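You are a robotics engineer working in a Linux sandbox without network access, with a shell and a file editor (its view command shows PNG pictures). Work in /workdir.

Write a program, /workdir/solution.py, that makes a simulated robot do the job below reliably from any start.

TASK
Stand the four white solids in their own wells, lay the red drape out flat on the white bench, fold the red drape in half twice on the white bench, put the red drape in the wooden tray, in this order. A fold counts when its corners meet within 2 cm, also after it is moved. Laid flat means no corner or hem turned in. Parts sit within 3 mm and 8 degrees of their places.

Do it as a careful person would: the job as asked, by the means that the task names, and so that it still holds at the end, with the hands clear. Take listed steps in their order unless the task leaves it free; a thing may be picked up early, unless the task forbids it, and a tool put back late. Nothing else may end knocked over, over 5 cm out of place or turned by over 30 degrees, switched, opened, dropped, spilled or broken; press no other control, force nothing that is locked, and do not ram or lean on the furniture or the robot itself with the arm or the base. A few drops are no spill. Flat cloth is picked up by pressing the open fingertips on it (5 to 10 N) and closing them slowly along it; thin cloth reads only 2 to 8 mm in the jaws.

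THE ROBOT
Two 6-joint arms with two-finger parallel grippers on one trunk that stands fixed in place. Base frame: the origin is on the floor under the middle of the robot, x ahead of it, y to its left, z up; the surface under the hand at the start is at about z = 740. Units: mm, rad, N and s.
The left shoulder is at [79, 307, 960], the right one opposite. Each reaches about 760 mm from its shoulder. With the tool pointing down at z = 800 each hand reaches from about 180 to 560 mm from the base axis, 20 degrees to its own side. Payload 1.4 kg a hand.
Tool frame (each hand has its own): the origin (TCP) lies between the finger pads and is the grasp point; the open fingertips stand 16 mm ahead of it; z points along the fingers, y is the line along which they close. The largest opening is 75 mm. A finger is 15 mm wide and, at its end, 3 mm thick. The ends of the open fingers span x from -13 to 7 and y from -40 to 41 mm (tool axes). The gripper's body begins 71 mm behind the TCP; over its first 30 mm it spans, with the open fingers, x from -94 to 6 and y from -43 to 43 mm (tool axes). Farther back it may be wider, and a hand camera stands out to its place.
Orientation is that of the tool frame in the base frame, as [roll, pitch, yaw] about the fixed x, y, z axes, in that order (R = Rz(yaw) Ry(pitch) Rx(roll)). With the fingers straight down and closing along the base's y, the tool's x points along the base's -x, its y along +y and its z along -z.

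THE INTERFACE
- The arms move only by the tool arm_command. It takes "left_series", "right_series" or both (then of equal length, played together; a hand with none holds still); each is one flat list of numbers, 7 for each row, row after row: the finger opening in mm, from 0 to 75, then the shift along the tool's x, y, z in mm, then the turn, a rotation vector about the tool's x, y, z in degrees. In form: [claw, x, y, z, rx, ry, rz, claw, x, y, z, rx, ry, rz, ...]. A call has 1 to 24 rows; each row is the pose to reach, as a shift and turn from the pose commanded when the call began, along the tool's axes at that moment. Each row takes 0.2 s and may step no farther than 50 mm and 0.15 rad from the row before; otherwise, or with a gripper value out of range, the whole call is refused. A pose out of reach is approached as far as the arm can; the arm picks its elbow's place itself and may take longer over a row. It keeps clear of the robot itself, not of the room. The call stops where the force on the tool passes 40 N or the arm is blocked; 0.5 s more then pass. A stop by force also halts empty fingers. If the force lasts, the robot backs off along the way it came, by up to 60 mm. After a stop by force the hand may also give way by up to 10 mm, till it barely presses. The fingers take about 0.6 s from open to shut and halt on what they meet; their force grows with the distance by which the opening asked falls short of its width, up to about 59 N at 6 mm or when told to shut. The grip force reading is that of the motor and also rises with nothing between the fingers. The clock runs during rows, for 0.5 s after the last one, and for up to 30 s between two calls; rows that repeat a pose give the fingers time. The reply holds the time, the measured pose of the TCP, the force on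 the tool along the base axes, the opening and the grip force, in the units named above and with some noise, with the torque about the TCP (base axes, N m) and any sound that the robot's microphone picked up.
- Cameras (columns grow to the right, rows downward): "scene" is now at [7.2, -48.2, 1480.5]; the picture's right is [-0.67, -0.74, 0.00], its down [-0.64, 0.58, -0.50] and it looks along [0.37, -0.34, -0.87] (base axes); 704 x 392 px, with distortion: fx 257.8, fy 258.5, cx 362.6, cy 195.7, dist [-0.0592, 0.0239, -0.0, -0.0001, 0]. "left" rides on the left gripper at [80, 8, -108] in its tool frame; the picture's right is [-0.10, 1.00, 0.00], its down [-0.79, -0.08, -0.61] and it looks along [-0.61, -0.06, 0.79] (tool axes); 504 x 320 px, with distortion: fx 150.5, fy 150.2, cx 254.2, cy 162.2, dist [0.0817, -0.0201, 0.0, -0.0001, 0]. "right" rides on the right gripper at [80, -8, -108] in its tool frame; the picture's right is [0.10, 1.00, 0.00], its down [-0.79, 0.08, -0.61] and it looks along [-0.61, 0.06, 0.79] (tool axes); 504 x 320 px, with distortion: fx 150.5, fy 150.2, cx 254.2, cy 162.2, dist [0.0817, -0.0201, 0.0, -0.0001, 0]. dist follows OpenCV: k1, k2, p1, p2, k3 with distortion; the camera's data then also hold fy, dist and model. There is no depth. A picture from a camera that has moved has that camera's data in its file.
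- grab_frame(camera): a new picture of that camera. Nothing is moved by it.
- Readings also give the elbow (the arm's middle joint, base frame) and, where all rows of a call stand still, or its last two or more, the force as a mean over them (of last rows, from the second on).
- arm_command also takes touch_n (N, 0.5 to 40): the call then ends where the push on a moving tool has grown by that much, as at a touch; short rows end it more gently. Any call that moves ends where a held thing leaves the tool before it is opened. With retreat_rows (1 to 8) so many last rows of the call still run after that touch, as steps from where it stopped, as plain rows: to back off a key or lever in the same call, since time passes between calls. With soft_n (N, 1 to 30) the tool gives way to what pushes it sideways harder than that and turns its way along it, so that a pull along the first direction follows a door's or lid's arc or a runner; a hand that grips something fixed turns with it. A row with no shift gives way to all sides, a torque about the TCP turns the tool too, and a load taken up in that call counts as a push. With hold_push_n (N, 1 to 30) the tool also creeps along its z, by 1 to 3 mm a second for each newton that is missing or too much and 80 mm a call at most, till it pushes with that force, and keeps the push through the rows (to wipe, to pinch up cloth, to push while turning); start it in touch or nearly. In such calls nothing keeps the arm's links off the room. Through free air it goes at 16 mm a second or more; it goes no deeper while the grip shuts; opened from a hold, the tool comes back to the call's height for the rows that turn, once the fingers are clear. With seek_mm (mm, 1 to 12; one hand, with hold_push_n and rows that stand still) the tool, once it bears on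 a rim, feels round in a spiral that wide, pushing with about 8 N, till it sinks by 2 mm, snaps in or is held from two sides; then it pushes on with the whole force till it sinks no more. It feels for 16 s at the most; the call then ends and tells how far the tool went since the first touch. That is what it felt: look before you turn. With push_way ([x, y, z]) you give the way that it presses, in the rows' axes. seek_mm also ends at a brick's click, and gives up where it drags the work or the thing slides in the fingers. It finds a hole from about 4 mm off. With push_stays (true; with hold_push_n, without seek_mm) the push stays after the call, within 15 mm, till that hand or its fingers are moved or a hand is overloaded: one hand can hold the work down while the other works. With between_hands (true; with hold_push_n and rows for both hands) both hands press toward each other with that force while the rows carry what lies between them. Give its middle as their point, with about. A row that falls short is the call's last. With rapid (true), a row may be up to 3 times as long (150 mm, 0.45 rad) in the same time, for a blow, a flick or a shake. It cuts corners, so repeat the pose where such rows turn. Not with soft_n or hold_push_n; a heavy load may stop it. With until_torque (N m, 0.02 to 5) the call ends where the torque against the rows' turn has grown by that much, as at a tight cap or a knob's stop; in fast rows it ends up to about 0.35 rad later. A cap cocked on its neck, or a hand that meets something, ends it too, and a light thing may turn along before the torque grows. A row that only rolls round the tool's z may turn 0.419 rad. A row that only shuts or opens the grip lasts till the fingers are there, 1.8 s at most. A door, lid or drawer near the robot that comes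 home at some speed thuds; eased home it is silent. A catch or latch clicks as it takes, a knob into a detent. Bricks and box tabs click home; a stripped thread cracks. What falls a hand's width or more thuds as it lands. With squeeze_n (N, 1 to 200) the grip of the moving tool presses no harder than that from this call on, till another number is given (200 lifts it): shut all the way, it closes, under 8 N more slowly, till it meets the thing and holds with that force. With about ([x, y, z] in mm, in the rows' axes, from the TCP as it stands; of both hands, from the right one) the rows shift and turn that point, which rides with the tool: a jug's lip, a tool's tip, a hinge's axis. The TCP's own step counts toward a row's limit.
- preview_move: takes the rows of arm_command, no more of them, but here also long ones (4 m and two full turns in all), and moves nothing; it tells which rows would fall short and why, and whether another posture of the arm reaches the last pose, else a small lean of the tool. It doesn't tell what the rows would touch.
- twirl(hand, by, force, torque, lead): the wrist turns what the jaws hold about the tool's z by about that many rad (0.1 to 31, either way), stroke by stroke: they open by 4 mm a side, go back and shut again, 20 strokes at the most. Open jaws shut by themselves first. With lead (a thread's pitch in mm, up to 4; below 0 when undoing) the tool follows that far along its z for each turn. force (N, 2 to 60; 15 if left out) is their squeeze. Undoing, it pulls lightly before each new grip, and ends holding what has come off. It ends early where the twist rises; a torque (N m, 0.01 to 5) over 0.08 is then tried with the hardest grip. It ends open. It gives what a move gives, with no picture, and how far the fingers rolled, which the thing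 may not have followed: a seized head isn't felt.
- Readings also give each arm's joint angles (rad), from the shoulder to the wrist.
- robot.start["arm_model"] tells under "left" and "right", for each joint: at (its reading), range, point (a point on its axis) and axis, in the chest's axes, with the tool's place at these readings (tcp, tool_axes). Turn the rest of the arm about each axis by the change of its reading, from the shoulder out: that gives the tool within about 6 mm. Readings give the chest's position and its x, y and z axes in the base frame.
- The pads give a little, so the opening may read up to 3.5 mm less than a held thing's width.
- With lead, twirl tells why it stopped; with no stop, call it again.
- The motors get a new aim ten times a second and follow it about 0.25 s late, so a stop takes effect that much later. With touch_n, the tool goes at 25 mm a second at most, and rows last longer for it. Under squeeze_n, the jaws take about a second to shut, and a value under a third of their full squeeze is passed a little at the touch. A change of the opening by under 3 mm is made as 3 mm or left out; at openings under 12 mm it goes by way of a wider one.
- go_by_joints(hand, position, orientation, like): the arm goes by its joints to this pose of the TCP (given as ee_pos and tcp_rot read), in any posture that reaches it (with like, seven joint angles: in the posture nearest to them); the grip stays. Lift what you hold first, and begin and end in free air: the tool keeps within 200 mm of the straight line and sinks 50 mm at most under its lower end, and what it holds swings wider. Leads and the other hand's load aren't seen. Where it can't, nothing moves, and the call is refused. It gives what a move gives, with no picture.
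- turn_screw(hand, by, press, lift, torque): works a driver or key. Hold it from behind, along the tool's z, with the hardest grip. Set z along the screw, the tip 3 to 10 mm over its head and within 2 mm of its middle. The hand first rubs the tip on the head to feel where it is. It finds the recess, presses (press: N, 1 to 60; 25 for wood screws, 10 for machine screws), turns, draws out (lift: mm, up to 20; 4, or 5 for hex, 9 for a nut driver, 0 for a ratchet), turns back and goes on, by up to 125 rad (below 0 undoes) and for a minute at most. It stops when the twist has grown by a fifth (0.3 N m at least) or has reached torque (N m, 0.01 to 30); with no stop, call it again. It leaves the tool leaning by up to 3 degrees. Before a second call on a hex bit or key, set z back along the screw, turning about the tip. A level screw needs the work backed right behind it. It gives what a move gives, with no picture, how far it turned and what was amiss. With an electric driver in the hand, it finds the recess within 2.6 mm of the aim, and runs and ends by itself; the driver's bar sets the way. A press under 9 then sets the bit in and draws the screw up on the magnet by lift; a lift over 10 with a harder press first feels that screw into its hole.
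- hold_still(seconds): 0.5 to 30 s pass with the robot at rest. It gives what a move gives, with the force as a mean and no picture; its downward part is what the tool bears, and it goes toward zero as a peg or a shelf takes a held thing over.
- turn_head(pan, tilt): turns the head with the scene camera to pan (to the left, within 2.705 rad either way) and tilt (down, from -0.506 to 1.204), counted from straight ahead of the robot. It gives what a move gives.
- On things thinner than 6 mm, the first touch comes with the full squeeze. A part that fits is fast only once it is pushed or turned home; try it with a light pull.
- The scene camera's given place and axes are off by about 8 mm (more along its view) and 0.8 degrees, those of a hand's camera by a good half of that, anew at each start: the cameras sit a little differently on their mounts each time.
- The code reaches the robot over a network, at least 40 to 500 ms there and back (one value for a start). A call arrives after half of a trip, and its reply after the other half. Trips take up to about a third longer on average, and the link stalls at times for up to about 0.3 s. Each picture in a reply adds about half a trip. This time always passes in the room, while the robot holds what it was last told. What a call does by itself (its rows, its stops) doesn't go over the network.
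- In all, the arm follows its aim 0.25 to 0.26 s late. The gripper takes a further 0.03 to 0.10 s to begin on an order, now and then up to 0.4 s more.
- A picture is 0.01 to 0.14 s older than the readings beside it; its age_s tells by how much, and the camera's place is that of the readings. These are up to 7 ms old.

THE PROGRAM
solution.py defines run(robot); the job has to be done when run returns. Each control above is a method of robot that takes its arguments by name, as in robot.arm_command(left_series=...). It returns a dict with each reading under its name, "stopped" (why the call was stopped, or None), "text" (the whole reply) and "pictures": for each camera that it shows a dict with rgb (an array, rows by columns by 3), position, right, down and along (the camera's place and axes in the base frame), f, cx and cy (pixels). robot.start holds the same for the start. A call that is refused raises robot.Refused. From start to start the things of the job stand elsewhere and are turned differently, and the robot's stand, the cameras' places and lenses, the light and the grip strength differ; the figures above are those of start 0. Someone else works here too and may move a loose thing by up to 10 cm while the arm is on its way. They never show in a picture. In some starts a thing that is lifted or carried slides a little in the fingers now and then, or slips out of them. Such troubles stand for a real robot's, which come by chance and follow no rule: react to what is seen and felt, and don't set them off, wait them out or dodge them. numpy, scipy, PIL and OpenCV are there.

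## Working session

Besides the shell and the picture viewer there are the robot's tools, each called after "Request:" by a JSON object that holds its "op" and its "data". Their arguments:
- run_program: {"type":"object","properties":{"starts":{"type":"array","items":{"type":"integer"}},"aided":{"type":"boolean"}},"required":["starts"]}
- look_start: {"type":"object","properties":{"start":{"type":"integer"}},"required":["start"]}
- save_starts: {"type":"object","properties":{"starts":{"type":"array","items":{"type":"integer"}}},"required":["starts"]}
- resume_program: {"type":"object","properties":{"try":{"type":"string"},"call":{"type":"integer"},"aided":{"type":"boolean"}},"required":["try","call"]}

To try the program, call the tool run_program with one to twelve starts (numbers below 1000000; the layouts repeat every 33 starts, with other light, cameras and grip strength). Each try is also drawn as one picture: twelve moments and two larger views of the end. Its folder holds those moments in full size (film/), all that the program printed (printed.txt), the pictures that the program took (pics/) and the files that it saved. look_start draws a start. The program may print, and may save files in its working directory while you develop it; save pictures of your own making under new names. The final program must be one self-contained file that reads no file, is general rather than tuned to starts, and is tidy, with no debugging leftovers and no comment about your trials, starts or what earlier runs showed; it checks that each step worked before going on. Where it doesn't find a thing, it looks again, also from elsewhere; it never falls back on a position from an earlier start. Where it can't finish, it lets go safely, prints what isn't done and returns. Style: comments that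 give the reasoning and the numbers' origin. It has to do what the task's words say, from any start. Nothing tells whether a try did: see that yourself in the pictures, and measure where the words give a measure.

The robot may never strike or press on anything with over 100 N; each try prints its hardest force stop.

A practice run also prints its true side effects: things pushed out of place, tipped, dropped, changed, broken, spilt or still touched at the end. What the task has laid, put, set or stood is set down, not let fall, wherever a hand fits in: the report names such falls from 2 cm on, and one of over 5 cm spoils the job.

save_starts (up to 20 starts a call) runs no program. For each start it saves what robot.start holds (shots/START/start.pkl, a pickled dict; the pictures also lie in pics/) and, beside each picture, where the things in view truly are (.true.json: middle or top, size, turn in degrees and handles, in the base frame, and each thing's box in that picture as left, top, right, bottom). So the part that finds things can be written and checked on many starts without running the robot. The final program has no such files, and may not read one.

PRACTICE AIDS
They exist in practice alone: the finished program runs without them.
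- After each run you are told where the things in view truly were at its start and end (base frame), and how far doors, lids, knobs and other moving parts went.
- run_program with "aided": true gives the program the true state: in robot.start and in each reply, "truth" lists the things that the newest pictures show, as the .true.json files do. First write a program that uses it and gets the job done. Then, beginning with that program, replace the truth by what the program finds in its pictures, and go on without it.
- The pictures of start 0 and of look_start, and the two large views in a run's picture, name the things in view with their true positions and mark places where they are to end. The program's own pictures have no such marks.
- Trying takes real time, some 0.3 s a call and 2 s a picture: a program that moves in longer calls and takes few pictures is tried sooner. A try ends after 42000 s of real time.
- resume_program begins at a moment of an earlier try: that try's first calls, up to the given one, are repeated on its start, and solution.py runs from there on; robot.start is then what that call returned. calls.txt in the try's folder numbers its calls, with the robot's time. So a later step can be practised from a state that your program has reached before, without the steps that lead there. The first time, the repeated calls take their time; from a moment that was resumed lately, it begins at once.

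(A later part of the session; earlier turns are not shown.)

```bash
cd /workdir; cat src/85_fold.py src/88_stow.py src/90_job.py
```

```text
# --------------------------------------------------------- folding the drape

HALF = DRAPE / 2
STRIP = Prism("drape", 4, HALF, 0.1, length=DRAPE)
TURNED_STRIP = Prism("drape", 4, DRAPE, 0.1, length=HALF)
PACKET = Prism("drape", 4, HALF, 0.1)  # its x axis points away from the last fold
DABS = 125.0  # from the middle of the once folded drape to the fingertips that slide it
MARGIN = 23
CHECK = 14
LAY = [([(135, 186), (55, 152), (-42, 42), (-62, 20), (-105, 20)], 45)]
GATHER = (36.0, 13.0), (20.0, 5.0)


def crowding(cell, sheet, tray):
    """A cost for the room that a sheet lacks."""
    corners = sheet.place(sheet.corners)
    lacks = [ROOM - room_round(sheet, [cell.holder]), ROOM / 2 - room_round(sheet, [cell.board]),
             ROOM - room_round(sheet, [tray]), ROOM - cell.edge_gap(corners).min(), 205 - corners[:, 0].min()]
    return np.square(np.maximum(lacks, 0) / 8).sum()


def side_middles(sheet):
    return sheet.p + np.outer((1, -1), sheet.depths[0] * sheet.R[:, 1])


def check_fold(quad, width):
    """Layers that don't cover each other show as an outline that is too large, or not square."""
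    sides("fold1" if width > HALF else "fold2")  # dev
    excess = abs(quad.lengths - [HALF - 2, width - 1, HALF - 2, width - 1])
    if max(excess.max(), quad.blunt.max(), quad.waves.max()) > CHECK:
        raise Failed("the corners of the fold do not meet")


class Folding:
    """The third step: two folds.

    Each time, both hands lift the middle line. The halves fall together by their weight, and
    are drawn onto the bench as one. The corners are never pinched, so they stay flat.
    """

    def __init__(self, hands, site):
        self.cell, self.hands, self.site = hands.cell, hands, site

    def quad(self, yaw):
        return Quad(Outline(self.cell.glance()), yaw)

    def halve(self, yaw, goal, hang):
        """Lift the middle line, which lies across yaw, and lay the halves down with their free edge along goal's x."""
        cell, hands = self.cell, self.hands
        span = norm(fingertips(cell.left.goal) - fingertips(cell.right.goal))
        hands.raise_both(120, rest=0)
        hands.carry(hands.abreast(goal, span, (150, hang + 28)), rz(goal.yaw - yaw), step=20)
        span = hands.stretch(span + 30)
        cell.stay(cell.arms, 3)
        trace(cell, "hang", goal); keep(cell, site=(self.site.p, self.site.R), yaw=goal.yaw, goal=(goal.p, goal.R), span=span, hands=[(hands.bearing[a], hands.tilt[a]) for a in cell.arms])  # dev
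        return self.lay(goal, span, hang)

    def lay(self, goal, span, hang):
        cell, hands = self.cell, self.hands
        # The descent begins shallow, so that a corner that hangs ahead is brushed back, not run over.
        for stations, tilt in LAY:
            hands.carry(hands.abreast(goal, span, *stations), tilted(-goal.R[:, 0], tilt), step=16)
            if len(LAY) > 1: trace(cell, "lay", goal, cell.right)  # dev
        hands.release(-goal.R[:, 0], 24, np.outer((-20, -45), goal.R[:, 0]) + 12 * UP)
        quad = self.quad(goal.yaw)
        show(quad.outline.view, [], "folded"); trace(cell, "folded", goal, False); keep(cell, site=(self.site.p, self.site.R), yaw=goal.yaw)  # dev
        if quad.lengths.max() < 260: close_up(hands, quad)  # dev
        return quad

    def first(self):
        cell, quad = self.cell, self.quad(self.site.yaw)
        strips = [STRIP.at([x, self.site.p[1] + y, BENCH_Z], self.site.R)
                  for x, y in itertools.product(range(410, 451, 10), range(-100, 101, 10))]
        goal = min(strips, key=lambda strip: (
            crowding(cell, strip, cell.tray) + (strip.p[1] / 200) ** 2 + (strip.p[0] - 420) ** 2 / 900))
        check_fold(self.halve(self.gather(quad, Pleat.margin), goal, HALF - 22), DRAPE)

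    def turned_places(self, quad):
        """Where both hands get at the middle of the once folded drape side by side, the best first."""
        def cost(sheet):
            halfway = sheet.at((sheet.p + quad.p) / 2, rz((sheet.yaw + heading(quad.out[0])) / 2))
            return (sum(crowding(self.cell, place, self.cell.tray) for place in (sheet, halfway))
                    + np.square([norm(sheet.p - quad.p) / 80, (sheet.yaw - 0.5) / 0.25, max(0, sheet.p[1] - 40) / 70]).sum())

        places = [TURNED_STRIP.at([x, quad.p[1] + y, BENCH_Z], rz(np.radians(yaw))) for x, y, yaw in itertools.product(
            range(380, 461, 20), range(-120, 121, 20), range(0, 46, 5))]
        for sheet in sorted(places, key=cost)[:200]:
            # It comes to lie a little off its aim.
            if all(self.hands.pair(*zip(middle_pleats(*side_middles(sheet.at(sheet.p + shift, rz(sheet.yaw + 0.1))))))
                   for shift in ([12, -12, 0], [12, 12, 0])):
                yield sheet

    def turn(self, quad, goal):
        """Press on both ends of the once folded drape and slide it round to goal."""
        cell, hands, yaw = self.cell, self.hands, heading(quad.middles[0] - quad.middles[2])
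        grips = hands.pair(*([Dab(quad.p + side * DABS * level(yaw), level(way)) for way in np.arange(4) * np.pi / 4]
                             for side in (1, -1)))
        if not grips:
            raise Failed("the hands cannot both reach the folded drape")
        hands.approach(grips, quad.outline)
        hands.press(grips, 3)
        # The hands part a little, lest they push up a ridge.
        hands.carry({arm: [at_height(quad.p + t * (goal.p - quad.p), BENCH_Z + 2)
                           + side * (DABS + 4 * t) * level(yaw + t * (goal.yaw - yaw)) for t in np.linspace(0, 1, 9)[1:]]
                     for arm, side in zip(cell.arms, (1, -1))}, rz(goal.yaw - yaw), step=12, push=-2 * UP)
        hands.raise_both(LIFT)

    def second(self):
        quad = self.quad(self.site.yaw)
        goal = next(self.turned_places(quad), None)
        if not goal:
            raise Failed("there is no room for the second fold")
        print("   turned", goal.p[:2], round(np.degrees(goal.yaw)))  # dev
        self.turn(quad, goal)
        keep(self.cell, site=(self.site.p, self.site.R), yaw=goal.yaw)  # dev
        return self.finish(goal.yaw)

    def off_middle(self, quad, pleats):
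        """How far along their way the true middle of each side lies from the pleats on it.

        The head's camera and a hand disagree by some 3 mm, so each hand also looks at the ends of its side.
        """
        hands, way = self.hands, pleats[0].way
        inward, offs, shifts = np.outer((1, -1), unit(pleats[1].p - pleats[0].p)), np.zeros(2), ([], [])
        for sign in 1, -1:
            hands.hover(hands.pair(*([MiddlePleat(pleat.inner + sign * far * way, way, far / 200) for far in (100, 50, 0)]
                                     for pleat in pleats)))
            for i, arm in enumerate(self.cell.arms):
                view, end = self.cell.look(arm), pleats[i].p + sign * quad.lengths[2 * i] / 2 * way - 8 * inward[i]
                show(view, [], "end" + view.camera.name[0], [[end]], 1)  # dev
                afar = quad.outline.edge(end, sign * way, inward[i]) or 0.0
                offs[i] += sign * afar / 2
                # A slanting view takes an edge that stands up for one that lies farther off.
                if unit(view.p - end)[2] > 0.6 and view.red.mean() > 0.05:
                    near = Outline(view).edge(end, sign * way, inward[i])
                    shifts[i].extend([] if near is None else [sign * (near - afar)])
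        print("   ends", offs, *map(np.array, shifts))  # dev
        return offs + [np.mean(shift or 0) for shift in shifts]

    def gather(self, quad, margin):
        """Pleat the middle line of a quad; gives the yaw across it."""
        cell, hands = self.cell, self.hands
        pleats = middle_pleats(*quad.middles[::2], (Pleat.margin, margin))
        grips, way = hands.pair(*zip(pleats)), pleats[0].way
        if not grips:
            raise Failed("the middle of the drape is out of reach")
        trace(cell, "before", STRIP.at(at_height(quad.p, BENCH_Z), rz(heading(way))), False)  # dev
        # The cloth kinks every 17 mm, and the ridge only forms at the middle kink if the fingers stand within 6 mm of it.
        grips = [Grip(grip.arm, MiddlePleat(grip.pinch.inner + off * way, way), grip.yaw, grip.lean)
                 for grip, off in zip(grips, self.off_middle(quad, pleats))]
        hands.approach(grips, quad.outline)
        hands.press(grips, GATHER[0][1], within=1.6)
        trace(cell, "pressed", look=False)  # dev
        for opening, force in GATHER:
            cell.stay(cell.arms, 3, push=-force * UP, claw=opening, rest=1)
        cell.play({arm: arm.line(arm.goal[0] + 1.5 * UP, rows=2) for arm in cell.arms})
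        cell.stay(cell.arms, 2, claw=0.0)
        trace(cell, "shut", look=cell.right)  # dev
        hands.held = {grip.arm: grip for grip in grips}
        cell.play({arm: arm.line(arm.goal[0] + 14 * UP, step=7) for arm in cell.arms})
        return heading(way)

    def finish(self, yaw):
        cell, quad = self.cell, self.quad(yaw)
        packets = [PACKET.at([x, y, BENCH_Z], rz(np.radians(turn)))
                   for x, y, turn in itertools.product(range(380, 421, 10), range(-240, 101, 20), range(0, 26, 5))]
        # Off to the right, the hands hold the drape more upright if it faces the robot.
        goal = min(packets, key=lambda packet: (
            sum(crowding(cell, packet.at(packet.place(x * level(0))), cell.tray) for x in (-30, 70))
            + np.square([packet.p[1] / 100, (packet.p[0] - 380) / 25, (packet.yaw + packet.p[1] / 800) / 0.15]).sum()))
        print("   packet", goal.p[:2], round(np.degrees(goal.yaw)))  # dev
        check_fold(self.halve(self.gather(quad, MARGIN), goal, HALF - 22), HALF)
        return goal.yaw
# --------------------------------------------------------- stowing the drape

BERTH = TRAY.across / 2 + 60 + HALF / 2  # from the tray's middle to the packet's; the slanted fingers need the 60 mm
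TRAY_FLOOR = 5.0
OVER_RIM = 48.0  # the tray's rim is 28 mm high
DRAWN_TO = -66.0  # where the fingertips end on the tray's axis, when the packet is in its middle
SCOOPED = 30.0  # how far the lower fingers slide, from 17 mm before the packet's outline


def lip_grips(hands, ends, kind=Scoop, tray=None):
    """Grips on the two pleats by which the last fold was made, given the fold's ends; they still stand up as lips."""
    return hands.pair(*zip(middle_pleats(*ends, (Pleat.margin, MARGIN), kind)), tray=tray)


class Stowing:
    """The last step: both hands draw the packet by its last fold over the tray's rim.

    Hung up, it would fall apart, and drawn by one hand, its top layer creeps. The hands only work
    side by side toward the robot, so the packet is slid away and the tray is shifted in front of it.
    """

    def __init__(self, hands, yaw):
        self.cell, self.hands, self.yaw = hands.cell, hands, yaw

    def quad(self, yaw):
        quad = Quad(Outline(self.cell.glance()), yaw)
        self.yaw = heading(quad.middles[3] - quad.middles[1])
        return quad

    def faced(self, tray, yaw):
        """The tray's frame on the bench, with the axis that is nearest to yaw as its x."""
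        return tray.at(at_height(tray.p, BENCH_Z), rz(yaw + wrap(tray.yaw - yaw, np.pi / 2)))

    def is_workable(self, frame, tray):
        """Whether both hands get at the packet before a tray that stands so, and at the tray's near side."""
        stations = (BERTH - HALF / 2 + 12, 20, Scoop), (BERTH - HALF / 2 - 4, -20, Scoop), (DRAWN_TO + 10, 0, MiddlePleat)
        return all(lip_grips(self.hands, frame.place(np.array([[x, y + HALF / 2, 0], [x, y - HALF / 2, 0]])), kind, tray)
                   for x, y, kind in stations)

    def plan(self, start):
        """Where the tray and the holder are to stand, and where the packet is to lie."""
        cell, plans = self.cell, []
        for x, y, yaw in itertools.product(range(315, 391, 15), range(-400, 101, 25), np.radians(range(-20, 31, 5))):
            turn = wrap(yaw - cell.tray.yaw, np.pi / 2)
            tray = cell.tray.at([x, y, cell.tray.p[2]], rz(turn) @ cell.tray.R)
            packet = PACKET.at(at_height(tray.p + BERTH * level(yaw), BENCH_Z), rz(yaw))
            reach = norm((near_hem(packet) - [arm.shoulder for arm in cell.arms])[:, :2]).max()
            cost = ((norm(tray.p - cell.tray.p) + norm(packet.p - start.p)) / 150 + abs(turn) / 0.5
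                    + crowding(cell, packet, tray) + 3 * pinched(x - 310, 25) + 3 * pinched(LAY_REACH - reach, 70))
            plans += [(cost, tray, packet)] * bool(cost < np.inf)
        for _, tray, packet in sorted(plans, key=first):
            way = [packet.at(packet.p + t * (start.p - packet.p), rz(packet.yaw + t * (start.yaw - packet.yaw)))
                   for t in (0.0, 0.25, 0.5, 0.75)]
            cell.heap = cell.heap.at(at_height(packet.p, cell.heap.p[2]), packet.R)  # by the time the tray moves
            if (all(room_round(thing, way) > 10 for thing in (cell.tray, cell.board))
                    and cell.edge_gap(packet.place(packet.corners)).min() > 10 and can_slide(cell, cell.tray, tray)
                    and self.is_workable(self.faced(tray, packet.yaw), tray) and cell.shift_plan(cell.tray, tray)[0] > 0):
                holder = nearest_place(cell, cell.holder, 120,
                                       lambda goal: room_round(goal, way) > ROOM / (1 + 2 * (goal is cell.holder)))
                if holder:
                    print("   berth", tray.p[:2], packet.p[:2], round(np.degrees(packet.yaw)), (holder.p - cell.holder.p)[:2])  # dev
                    return tray, holder, packet
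        raise Failed("there is no room to draw the drape into the tray")

    def line_up(self, quad):
        cell, (tray, holder, packet) = self.cell, self.plan(PACKET.at(quad.p, rz(self.yaw)))
        cell.shift(cell.holder, holder)
        if norm(packet.p - quad.p) > 15 or abs(packet.yaw - self.yaw) > 0.1:
            self.hands.slide(quad.outline, quad.p, packet.p, packet.yaw - self.yaw)
            quad = self.quad(packet.yaw)
        if norm(packet.p - quad.p) < 30 and abs(packet.yaw - self.yaw) < 0.2:
            cell.shift(cell.tray, tray.at(tray.p + (quad.p - packet.p) * [1, 1, 0]))

    def pull(self, quad, frame):
        cell, hands = self.cell, self.hands
        grips = lip_grips(hands, quad.corners[1:3])
        if not grips:
            raise Failed("the folded drape is out of reach")
        hands.approach(grips, quad.outline)
        trace(cell, "over", frame, cell.right)  # dev
        hands.scoop(grips, SCOOPED)
        trace(cell, "clasped", frame, cell.right)  # dev
        span, axis = norm(grips[0].pinch.p - grips[1].pinch.p), frame.R[:, 0]
        hands.carry({grip.arm: [grip.pinch.p + 5 * axis + 20 * UP, grip.pinch.p - 8 * axis + 38 * UP] for grip in grips}, step=10, rest=0)
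        trace(cell, "lifted", frame, cell.right)  # dev
        hands.carry(hands.abreast(frame, span, (140, OVER_RIM), (DRAWN_TO + 40, OVER_RIM - 6), (DRAWN_TO, TRAY_FLOOR + 20)),
                    rz(frame.yaw - self.yaw), step=14)
        trace(cell, "drawn", frame, cell.right)  # dev
        self.yaw = frame.yaw
        hands.release(-axis, 26, [-14 * axis + 18 * UP])

    def iron(self, quad):
        """Pin the last fold with one fingertip of each hand, and stroke the top layer's slack out with the other."""
        ends = self.hands.pair(*([TrayParting(corner + 20 * unit(quad.middles[1] - corner) - 12 * quad.out[1], quad.out[1])]
                                 for corner in quad.corners[1:3]))
        if ends:
            # With half this force, the packet slides along.
            self.hands.iron(ends, 20, 3.5, quad.outline)

    def run(self):
        cell = self.cell
        for _ in range(8):
            quad = self.quad(self.yaw)
            frame = self.faced(cell.tray, self.yaw)
            beyond = abs((quad.outline.points - frame.p) @ frame.R)[:, :2].max()
            ahead, aside, _ = (quad.p - frame.p) @ frame.R
            show(quad.outline.view, [cell.tray], "stow"); trace(cell, "stow", frame, False); print("   beyond %.0f ahead %.0f aside %.0f turn %.2f" % (beyond, ahead - BERTH, aside, self.yaw - frame.yaw)); keep(cell, site=(SHEET.p, SHEET.R), yaw=self.yaw)  # dev
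            if beyond < 138:
                return self.iron(quad)
            if -15 < ahead - BERTH < 25 and abs(aside) < 25 and abs(self.yaw - frame.yaw) < 0.2:
                self.pull(quad, frame)
            else:
                self.line_up(quad)
        raise Failed("the drape would not lie within the tray")
# -------------------------------------------------------------------- the job

STEPS = ["stand the solids in their wells", "lay the drape out flat", "fold the drape twice",
         "put the drape in the tray"]
ATTEMPTS = 3


class Job:
    """The steps in their order, each begun again when it goes wrong."""

    def __init__(self, robot):
        self.cell = Cell(robot)
        self.hands = Hands(self.cell)
        self.seating, self.spreading = Seating(self.cell), Spreading(self.hands)
        self.done = 0  # how many of the steps

    def persist(self, step):
        """Run a step, and again as long as it fails before it has disturbed the drape."""
        for _ in range(3):
            try:
                return step()
            except Moved as trouble:
                print(f"Looking again: {trouble}.")
                self.hands.give_up(self.spreading.site)
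        raise Failed("the drape could not be gripped")

    def drape(self):
        for _ in range(ATTEMPTS):
            self.done = 1
            self.spreading.run()
            try:
                self.done, folding = 2, Folding(self.hands, self.spreading.site)
                sides("flat")  # dev
                self.persist(folding.first)
                stowing = Stowing(self.hands, self.persist(folding.second))
                self.done = 3
                self.persist(stowing.run)
                self.done = 4
                quad = stowing.quad(stowing.yaw); sides("end"); trace(self.cell, "end", look=False); close_up(self.hands, quad)  # dev
                return
            except Failed as trouble:
                print(f"Laying the drape out again: {trouble}.")
                self.hands.give_up(self.spreading.site)
                self.spreading.folded, self.spreading.by_hem = True, 0
        raise Failed("the drape did not come out right in any attempt")

    def work(self):
        self.cell.survey()
        self.seating.run()
        print("SEATED call", SPY[0].calls, "real %.0f" % (time.time() - T0)); keep(self.cell)  # dev
        self.drape()

    def free_hands(self):
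        """After a step has been given up: let go of what is still held, and stand clear."""
        if any(arm.claw == 0 for arm in self.cell.arms):
            self.hands.give_up(self.spreading.site)
        self.cell.park(self.cell.arms)

    def put_back(self, thing):
        """Slide the tray or the holder back to where it stood."""
        cell, home = self.cell, self.cell.homes.get(thing and thing.name)
        if home:
            cell.glance()
            if norm(thing.p - home.p) > 30 or abs(wrap(thing.yaw - home.yaw)) > 0.3:
                cell.shift(thing, home)
                if thing is cell.holder and self.done:
                    self.seating.finish()

    def run(self):
        cell = self.cell
        for part in (self.work, self.free_hands, lambda: self.put_back(cell.tray),
                     lambda: self.put_back(cell.holder), self.free_hands):
            try:
                part()
            except (Failed, cell.robot.Refused) as trouble:
                print(f"Giving this up: {trouble}.")
                print(traceback.format_exc())  # dev
        print("Not done: " + "; ".join(STEPS[self.done:]) + "." if self.done < len(STEPS) else "All steps are done.")


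def run(robot):
    Job(robot).run()
```

```bash
cd /workdir; cat src/65_room.py src/70_see_drape.py; cat src/x_dev.py src/x_drape.py src/x_full.py src/x_job.py
```

```text
# ---------------------------------------------------------------- making room

DRAPE = 395.0  # the side of the square drape
SHEET = Prism("drape", 4, DRAPE, 0.1)
LAY_REACH = 740.0    # from a shoulder to a corner over which the hand can still hold the drape up
NEAREST_X = 214.0    # nearer than this, the robot's beam keeps an upright hand from the hem
ROOM = 30.0          # wanted round the flat drape, which lands within 20 mm of its aim
FINGER_ROOM = 45.0   # wanted beside an edge that is to be pinched


def pinched(margin, ample):
    """A cost that is zero for an ample margin, 1 for none and infinite for less."""
    return np.inf if margin < 0 else max(0.0, 1 - margin / ample) ** 2


def site_cost(cell, site):
    """How bad a place is for the flat drape; its x axis is the way in which the drape is drawn out."""
    corners = site.place(site.corners[:4])
    reaches = norm((corners - np.repeat([cell.left.shoulder, cell.right.shoulder], 2, 0))[:, :2])
    cost = 2 * pinched(LAY_REACH - reaches.max(), 110) + pinched(corners[:, 0].min() - NEAREST_X, 25)
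    if cost == np.inf:
        return cost
    beside_holder = room_round(site, [cell.holder]) - ROOM / 2
    # The tray is easy to shift; the filled holder is left alone if at all possible.
    return (cost + pinched(cell.edge_gap(corners).min() - 8, ROOM) + pinched(cell.wall_gap(corners, 0) - 40, ROOM)
            + pinched(room_round(site, [cell.board]) - 8, ROOM) + 1.5 * site.yaw ** 2
            + min(pinched(beside_holder, 40), 1.5 + abs(beside_holder) / 25)
            + max(0.0, FINGER_ROOM - room_round(site, [cell.tray])) / 300)


def can_slide(cell, thing, goal):
    """Whether the holder or the tray gets straight to a pose without meeting anything, and stands firm there."""
    others, corners, turn = cell.neighbours(thing), goal.place(goal.corners), wrap(goal.yaw - thing.yaw)
    least = min(8.0, room_round(thing, others) - 1)
    return cell.edge_gap(corners).min() > -thing.across / 9 and cell.wall_gap(corners, 0) > 20 and all(
        room_round(thing.at(thing.p + t * (goal.p - thing.p), rz(t * turn) @ thing.R), others) > least
        for t in (1, 0.75, 0.5, 0.25))


def free_places(cell, thing, within):
    """The poses on the bench to which the holder or the tray can slide, the nearest first."""
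    steps = np.arange(-15, 16) * within / 15
    turns = (0.0, wrap(cell.bench.yaw - thing.yaw, np.pi / 2))[:1 + (thing is cell.tray)]
    for x, y, turn in sorted(itertools.product(steps, steps, turns), key=lambda m: np.hypot(*m[:2]) + 150 * abs(m[2])):
        goal = thing.at(thing.p + [x, y, 0], rz(turn) @ thing.R)
        if can_slide(cell, thing, goal):
            yield goal


def nearest_place(cell, thing, within, suits):
    """The nearest free place that suits and to which a hand can bring the thing, or None."""
    if suits(thing):
        return thing
    tried = []
    for goal in free_places(cell, thing, within):
        if all(norm(goal.p - p) > within / 8 for p in tried) and suits(goal):
            if cell.shift_plan(thing, goal)[0] > 0:
                return goal
            tried.append(goal.p)
            if len(tried) == 6:
                break
    return None


def plan_site(cell):
    """Where to lay the drape out, and where the holder and the tray must stand for that."""
    sites = [SHEET.at([x, y, BENCH_Z], rz(np.radians(yaw)))
             for x, y, yaw in itertools.product(range(390, 521, 10), range(-450, 451, 10), range(-30, 31, 5))]
    tried = []
    for cost, site in sorted(((site_cost(cell, site), site) for site in sites), key=first):
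        if cost == np.inf:
            break
        if all(norm(site.p - p) > 15 for p in tried):
            tried.append(site.p)
            goals = {thing: nearest_place(cell, thing, within, lambda goal: room_round(goal, [site]) > least(goal))
                     for thing, within, least in ((cell.holder, 180, lambda goal: ROOM / (1 + (goal is cell.holder))),
                                                  (cell.tray, 260, lambda goal: FINGER_ROOM))}
            if all(goals.values()):
                print("site", site.p[:2], round(np.degrees(site.yaw)), "%.2f" % cost, len(tried), [(goal.p - thing.p)[:2] for thing, goal in goals.items()])  # dev
                return site, goals
    raise Failed("there is no room to lay the drape out")


def clear_site(cell, site):
    """The site if it is still free, else a new one, with the holder and the tray shifted off it."""
    if site and room_round(site, [cell.holder, cell.tray]) > 5:
        return site
    site, goals = plan_site(cell)
    for thing, goal in goals.items():
        cell.shift(thing, goal)
    return site
# ---------------------------------------------------------- seeing the drape

CLOTH_Z = BENCH_Z + 1.5
OUTLINE_STEP = 2.0
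ZOOM = 3  # outlines are traced in a picture enlarged so many times


def cloth_mask(view):
    """The drape in the enlarged picture, cut where its colour is half blended with the ground's."""
    # This mix of the colours is near zero for white, grey, wood and blue alike.
    redness = view.colour @ np.float32([1, -2, 1])
    core = cv2.morphologyEx(np.uint8(view.red & (redness > 0.05)), cv2.MORPH_OPEN, disc(1))
    share = redness / np.maximum(cv2.dilate(cv2.blur(redness, (3, 3)), disc(2)), 0.05)
    share = np.maximum(share * cv2.dilate(core, disc(2)), cv2.erode(core, disc(1)))
    return np.uint8(cv2.resize(share, None, fx=ZOOM, fy=ZOOM, interpolation=cv2.INTER_LINEAR) > 0.5)


def fit_line(points):
    """A point on the best line, its direction from the first point on, and the scatter about it."""
    middle = points.mean(0)
    _, spread, axes = np.linalg.svd(points - middle, full_matrices=False)
    return middle, axes[0] * np.sign(axes[0] @ (points[-1] - points[0])), spread[1] / len(points) ** 0.5


def crossing(one, other):
    """Where two fitted lines meet."""
    return one[0] + one[1] * np.linalg.lstsq(np.array([one[1], -other[1]]).T, other[0] - one[0], rcond=None)[0][0]


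class Tip:
    """A place where an outline juts out, with the two edges that lead away from it."""

    def __init__(self, outline, index):
        self.index = index
        runs = [outline.run(index, way * DRAPE) for way in (1, -1)]
        # The picture's blur rounds off the first few millimetres.
        lines = [fit_line(run[3:22]) for run in runs]
        _, self.hems, scatters = zip(*lines)
        self.angle = np.arccos(np.clip(np.dot(*self.hems), -1, 1))
        self.bluntness = norm(crossing(*lines) - runs[0][0])
        self.p = crossing(*lines) if self.bluntness < 7 else runs[0][0]
        self.scatter = max(scatters)
        self.lengths = [self.smooth_length(run) for run in runs]
        inside = self.p + np.mgrid[8:41:4, 8:41:4].reshape(2, -1).T @ np.array(self.hems)
        self.roughness = np.log(sample(outline.view.grey, outline.view.project(inside)) + 0.02).std()
        doubts = [(self.angle - np.pi / 2) / 0.2, self.bluntness / 10, self.scatter / 1.0, self.roughness / 0.1,
                  60 / sum(self.lengths)]
        self.cornerness = 1 / (1 + np.square(doubts).sum() ** 2)

    @staticmethod
    def smooth_length(run):
        """How far an edge goes on without a kink."""
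        ways = unit(run[10:] - run[3:-7])
        kinks = np.append((ways[7:] * ways[:-7]).sum(1) < np.cos(0.4), True)
        return (kinks.argmax() + 12) * OUTLINE_STEP


class Outline:
    """The drape's outline in a view, as points on the bench, anticlockwise."""

    def __init__(self, view):
        self.view = view
        contours = cv2.findContours(cloth_mask(view), cv2.RETR_EXTERNAL, cv2.CHAIN_APPROX_NONE)[0]
        contour = max(contours, key=cv2.contourArea, default=())
        if len(contour) < 60 * ZOOM:
            raise Failed("the drape is not to be seen")
        points = view.on_plane((contour[:, 0] + 0.5) / ZOOM - 0.5, CLOTH_Z)
        points = np.clip(np.mean([np.roll(points, k, 0) for k in range(-2, 3)], 0), -1200, 1200)
        area = cv2.contourArea(np.float32(points[:, :2]), oriented=True)
        points, self.area = points[::1 if area > 0 else -1], abs(area)
        way = np.cumsum(norm(points - np.roll(points, 1, 0)))
        stops = np.arange(0, way[-1], OUTLINE_STEP)
        self.points = np.array([np.interp(stops, way, k, period=way[-1]) for k in points.T]).T

    def run(self, index, length):
        """The points from index on for so many mm, clockwise if that is below zero."""
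        steps = np.sign(length) * np.arange(abs(length) / OUTLINE_STEP)
        return self.points[(index + steps.astype(int)) % len(self.points)]

    def tips(self):
        ahead, behind = (unit(np.roll(self.points, k, 0) - self.points) for k in (-9, 9))
        turn = np.arctan2(np.cross(ahead, behind)[:, 2], -(ahead * behind).sum(1))
        sharpest = turn >= np.max([np.roll(turn, k) for k in range(-9, 10)], 0)
        seen = sample(cv2.erode(self.view.open, disc(2)), self.view.project(self.points)) > 0
        return [Tip(self, i) for i in np.flatnonzero(sharpest & seen & (turn > 0.45))]

    def end(self, way):
        """The tip that lies farthest that way."""
        return Tip(self, (self.points @ way).argmax())

    def lack(self, place):
        """How far a place lies outside the outline."""
        return -cv2.pointPolygonTest(np.float32(self.points[:, :2]), tuple(place[:2]), True)

    def agreement(self, view, place):
        """How well another view agrees on the cloth round a place: its overlap over the union."""
        spots = at_height(place, CLOTH_Z) + np.mgrid[-90:91:6, -90:91:6, 0:1].reshape(3, -1).T
        (was_red, was_bare), (is_red, is_bare) = (sample(np.dstack([v.red & v.open, v.bench]), v.project(spots)).T
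                                                  for v in (self.view, view))
        overlap = (was_red & is_red).sum() + 1
        return overlap / (overlap + (was_red & is_bare | was_bare & is_red).sum())

    def edge(self, place, out, along):
        """How far beyond a place the edge lies that faces out, over the 50 mm that follow along it; or None."""
        normals = np.cross(unit(np.roll(self.points, -4, 0) - np.roll(self.points, 4, 0)), UP)
        bare = sample(self.view.open, self.view.project(self.points + 3 * normals)) > 0
        beyond, aside = (self.points - place) @ out, (self.points - place) @ along
        beyond = beyond[bare & (normals @ out > 0.85) & (abs(beyond) < 30) & (abs(aside - 25) < 25)]
        return np.median(beyond) if len(beyond) > 5 else None


class Quad:
    """Four corners fitted to an outline, anticlockwise from the far left one as seen along yaw."""

    def __init__(self, outline, yaw):
        self.outline = outline
        box = cv2.boxPoints(cv2.minAreaRect(np.float32(outline.points[:, :2])))
        ways = sorted(box - box.mean(0), key=lambda way: (heading(way) - yaw) % (2 * np.pi))
        # Each corner is the point that lies farthest out between the box's two sides there.
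        ends = [(outline.points[:, :2] @ (unit(way - ways[i - 1]) + unit(way - ways[i - 3]))).argmax()
                for i, way in enumerate(ways)]
        runs = [outline.run(a, max(30, (b - a) % len(outline.points)) * OUTLINE_STEP)
                for a, b in zip(ends, np.roll(ends, -1))]
        # The sides' ends are left out, so that a corner that is turned in is found where it belongs.
        self.corners = np.array([crossing(*(fit_line(run[len(run) // 9:len(run) * 2 // 5])
                                            for run in (runs[i - 1][::-1], runs[i]))) for i in range(4)])
        sides = np.roll(self.corners, -1, 0) - self.corners
        self.p, self.lengths, self.out = self.corners.mean(0), norm(sides), np.cross(unit(sides), UP)
        self.middles = self.corners + sides / 2
        self.blunt = np.array([outline.lack(corner) for corner in self.corners])
        self.waves = np.array([abs((run[len(run) // 9:-len(run) // 9] - corner) @ out).max()
                               for run, corner, out in zip(runs, self.corners, self.out)])
        print("   quad", self.p[:2], "len", self.lengths, "blunt", self.blunt, "waves", self.waves, "area %.3f" % (outline.area / DRAPE ** 2))  # dev
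import os, pickle, time, traceback
np.set_printoptions(precision=1, suppress=True, linewidth=170)
T0, LIMIT = time.time(), 3300
_log = open("log.txt", "w")
_texts = open("texts.txt", "w")
def print(*a):
    _log.write(" ".join(map(str, a)).replace(".0,", ",").replace(".0]", "]") + "\n"); _log.flush()
TRUTH, SPY = {}, []
START = int(os.getcwd().split("start")[-1].split("_")[0]) if "start" in os.getcwd() else -1
def show(view, things, tag, points=(), scale=2):
    im = cv2.resize(np.clip(view.colour[..., ::-1] * 215, 0, 255).astype(np.uint8), None, fx=scale, fy=scale, interpolation=cv2.INTER_CUBIC)
    sets = [t.place(t.edges(view.p)[0]) for t in things if t] + [np.reshape(p, (-1, 3)) for p in points]
    for P, col in zip(sets, itertools.cycle([(0, 255, 0), (255, 0, 0), (0, 255, 255), (255, 0, 255), (255, 255, 0)])):
        for u in view.project(P):
            if abs(u).max() < 5000: cv2.circle(im, tuple(int(round(16 * ((x + .5) * scale - .5))) for x in u), 16 if len(P) > 8 else 40, col, -1, cv2.LINE_AA, 4)
    name = "dbg_%03d_%s" % (SPY[0].calls, tag); cv2.imwrite(name + ".jpg", im)
    v = copy.copy(view); v.evidence = {}; v.colour = v.colour.astype(np.float16); v.grey = None
    pickle.dump(dict(view={k: x for k, x in v.__dict__.items() if k != "camera"}, things=[(t.name, t.p, t.R) for t in things if t], points=points, truth=dict(TRUTH)), open(name + ".pkl", "wb"))
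def miss(solid):
    t = next((t for n, t in TRUTH.items() if n.endswith(solid.name) and "centre" in t), None)
    return t and "vs truth %s tilt %.0f/%d" % (solid.p - t["centre"], np.degrees(np.arccos(min(1, solid.R[2, 2]))), t["tilt"])
class Spy:
    """Counts calls and keeps the truth."""
    def __init__(self, robot):
        self._r = robot; self.start = robot.start; self.Refused = robot.Refused; self.calls = 0; self.truth = TRUTH; SPY.append(self); self._see(robot.start)
    def _see(self, r):
        self.truth.update({t["name"]: t for t in r.get("truth") or []})
    def __getattr__(self, name):
        f = getattr(self._r, name)
        def call(**kw):
            if time.time() - T0 > LIMIT: raise TimeoutError("dev limit")
            self.calls += 1; r = f(**kw); self._see(r)
            _texts.write("%d %s %r\n" % (self.calls, name, {k: v for k, v in r.items() if k in ("text", "stopped")})); _texts.flush()
            return r
        return call
def run(robot):
    try: main(Spy(robot))
    except Exception: print(traceback.format_exc())
    print("real %.0f cpu %.0f" % (time.time() - T0, time.process_time()))
def drape(tag=""):
    d = TRUTH.get("red drape")
    if d: print("DRAPE", tag, d["own_corners"], "open", d["lies_open"], "top", d["top_z"], "call", SPY[0].calls, "real %.0f" % (time.time() - T0))
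def keep(cell, **more):
    g = cell.first_glance, cell.robot, cell.reply; cell.first_glance = cell.robot = cell.reply = None
    def plain(o):
        if isinstance(o, (Arm, Camera, Prism)): return {k: v for k, v in o.__dict__.items() if k != "arm"}
    pickle.dump(dict(arms=[plain(a) for a in cell.arms], cams=[plain(c) for c in cell.cameras.values()], things={k: plain(getattr(cell, k)) for k in ("holder", "tray", "board", "bench")},
                     solids={k: (s.p, s.R) for k, s in cell.solids.items()}, seated=cell.seated, homes={k: (s.p, s.R) for k, s in cell.homes.items()}, more=more), open("keep_%03d.pkl" % SPY[0].calls, "wb"))
    cell.first_glance, cell.robot, cell.reply = g
def restore(robot, run, call):
    d = pickle.load(open("/workdir/runs/%s/keep_%03d.pkl" % (run, call), "rb")); robot.calls = call
    robot.start = dict(pickle.load(open("/workdir/shots/0/start.pkl", "rb")), **{k: v for k, v in robot.start.items() if k != "pictures"})
    c = Cell(robot)
    for o, s in zip(c.arms + list(c.cameras.values()), d["arms"] + d["cams"]): o.__dict__.update(s)
    for k, s in d["things"].items(): o = copy.copy(HOLDER); o.__dict__.update(s); setattr(c, k, o)
    shapes = {s.name: s for s in SOLIDS + [HOLDER, TRAY]}
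    c.solids = {k: shapes[k].at(*v) for k, v in d["solids"].items()}; c.homes = {k: shapes[k].at(*v) for k, v in d["homes"].items()}; c.seated = d["seated"]
    return c, d["more"]
def own(): return np.array(TRUTH["red drape"]["own_corners"], float) * [1, 1, 0] + BENCH_Z * UP
def variant():
    v = open("/tmp/variants").read().split("\n"); open("/tmp/variants", "w").write("\n".join(v[1:])); print("VARIANT", v[0]); return eval("dict(%s)" % v[0])
def tips(cell): print("     tips", *[fingertips(a.pose) for a in cell.arms if a.claw == 0], [a.width for a in cell.arms if a.claw == 0])
def is_corner(p): return "red drape" in TRUTH and "".join(str(i) for i, d in enumerate(norm(own() - p)) if d < 25)
def gaps(n, R):
    """Where the corners lie from the lowest one, in axes R (x toward the free hems)."""
    if "red drape" not in TRUTH: return
    o = np.array(TRUTH["red drape"]["own_corners"], float) @ R
    if n == 1:
        o = o[np.argsort(-o[:, 1])]; pairs = [p[np.argsort(p[:, 2])] for p in (o[:2], o[2:])]
        print("GAPS1", *[(p[1] - p[0]).round() for p in pairs], "worst %.0f" % max(norm(p[1] - p[0]) for p in pairs))
    else:
        o = o[np.argsort(o[:, 2])]; print("GAPS%d" % n, *(o[1:] - o[0]).round(), "worst %.0f xy %.0f" % (cdist(o, o).max(), cdist(o[:, :2], o[:, :2]).max()))
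def inframe(cell, f):
    if "red drape" in TRUTH: print("   FRAME corners", *((np.array(TRUTH["red drape"]["own_corners"]) - f.p) @ f.R).round(), "tips", *[((fingertips(a.pose) - f.p) @ f.R).round() for a in cell.arms if a.claw == 0])
def layers(spine):
    if "red drape" in TRUTH:
        o = np.array(TRUTH["red drape"]["own_corners"], float) @ rz(heading(-spine))
        print("GAPS3", *(o - o.mean(0)).round(), "worst %.0f" % cdist(o, o).max())
FRAME = []
def trace(cell, tag, frame=None, look=None):
    """Corners in their own order, in a frame."""
    if frame is not None: FRAME[:] = [frame]
    if "red drape" not in TRUTH: return
    f = FRAME[0]
    if look is not False: show(cell.look(*([look] if look else [])), [], tag)
    o = (np.array(TRUTH["red drape"]["own_corners"], float) - f.p) @ f.R
    s = lambda v: ",".join("%d" % round(x) for x in v)
    print("T", tag, "x", s(o[:, 0]), "y", s(o[:, 1]), "z", s(o[:, 2]), "top %d" % (TRUTH["red drape"]["top_z"] - 740), *["tip %s w%.1f" % (s((fingertips(a.pose) - f.p) @ f.R), a.width) for a in cell.arms if a.pose[0][2] < 800 or a.claw == 0],
          "WORST %d" % cdist(o, o).max() if cdist(o, o).max() < 100 else "")
def sides(tag):
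    if "red drape" not in TRUTH: return
    d = TRUTH["red drape"]; o = np.array(d["own_corners"], float); s = norm(o - np.roll(o, -1, 0))
    v = np.append(s, norm(o[:2] - o[2:])).round() if "flat" in tag else np.sort(s)[:2].round() if tag == "fold1" else round(cdist(o, o).max())
    print("RESULT", tag, v, "z", o[:, 2] - 740, "top", d["top_z"] - 740, "open", d["lies_open"], "call", SPY[0].calls, "real %.0f" % (time.time() - T0))
def unseated(cell):
    """Practice without the first step: the solids on the board are obstacles."""
    if not cell.seated:
        for s in SOLIDS:
            t = next((t for n, t in TRUTH.items() if n.endswith(s.name) and "centre" in t), None)
            if t: cell.solids[s.name] = s.at(np.array(t["centre"], float))
def close_up(hands, quad):
    try: close_up1(hands, quad)
    except Exception as e: print("close_up", repr(e))
def close_up1(hands, quad):
    """Pictures of the packet's far right corner."""
    cell = hands.cell; spot = quad.corners[3] - 25 * (quad.out[2] + quad.out[3])
    grips = hands.grips(cell.right, dabs(spot, quad.out[3]))
    if grips:
        g = max(grips, key=lambda g: g.R[:, 0] @ unit(quad.corners[3] - quad.p) + g.merit)
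        cell.travel(g.arm, *g.pose(LIFT), claw=75.0, rest=0); cell.move(g.arm, *g.pose(22), step=20, rest=3)
        show(cell.look(g.arm), [], "close", [quad.corners]); cell.move(g.arm, *g.pose(LIFT), rest=0)


def main(robot):
    globals().update(ATTEMPTS=1, ROUNDS=7, LIMIT=4200, CHECK=40)
    exec(dict(l.split(" ", 1) for l in open("/tmp/bystart").read().strip().split("\n")).get(str(START), ""), globals())
    job = Job(robot); job.seating.run = job.seating.finish = lambda: unseated(job.cell); job.put_back = lambda thing: None
    try: job.run()
    finally: print("DONE", job.done, "calls", robot.calls)


def main(robot):
    globals().update(ATTEMPTS=1, ROUNDS=14)
    job = Job(robot)
    try: job.run()
    finally: print("DONE", job.done, "calls", robot.calls)


def main(robot):
    v = variant(); exec(v.get("x", ""), globals())
    c, more = restore(robot, v["run"], v["call"]); unseated(c)
    job = Job.__new__(Job); job.cell = c; job.hands = Hands(c); job.spreading = Spreading(job.hands); job.spreading.site = SHEET.at(*more["site"])
    job.spreading.by_hem = more.get("by_hem", 0)
    if "site" in v: job.spreading.site.p[:2] = v["site"]
    f = Folding(job.hands, job.spreading.site); spine = more.get("yaw", 0)
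    if "e" in v["do"]: h = job.hands; L, R = c.arms; globals().update(locals()); exec(open("/tmp/exp.py").read(), globals())
    try:
        if "s" in v["do"]: job.spreading.run()
    except Failed as e: print("GO ON", e)
    if "1" in v["do"]: job.persist(f.first)
    if "2" in v["do"]: spine = job.persist(f.second)
    if "f" in v["do"]: spine = f.finish(more["yaw"])
    if "l" in v["do"]:
        for a, (b, t) in zip(c.arms, more["hands"]): job.hands.bearing[a], job.hands.tilt[a], job.hands.held[a] = b, t, None
        f.lay(STRIP.at(*more["goal"]), more["span"], HALF - 22)
    if "t" in v["do"]: job.persist(Stowing(job.hands, spine).run)
    if "b" in v["do"]: job.put_back(c.tray); trace(c, "back", c.tray, False)
```

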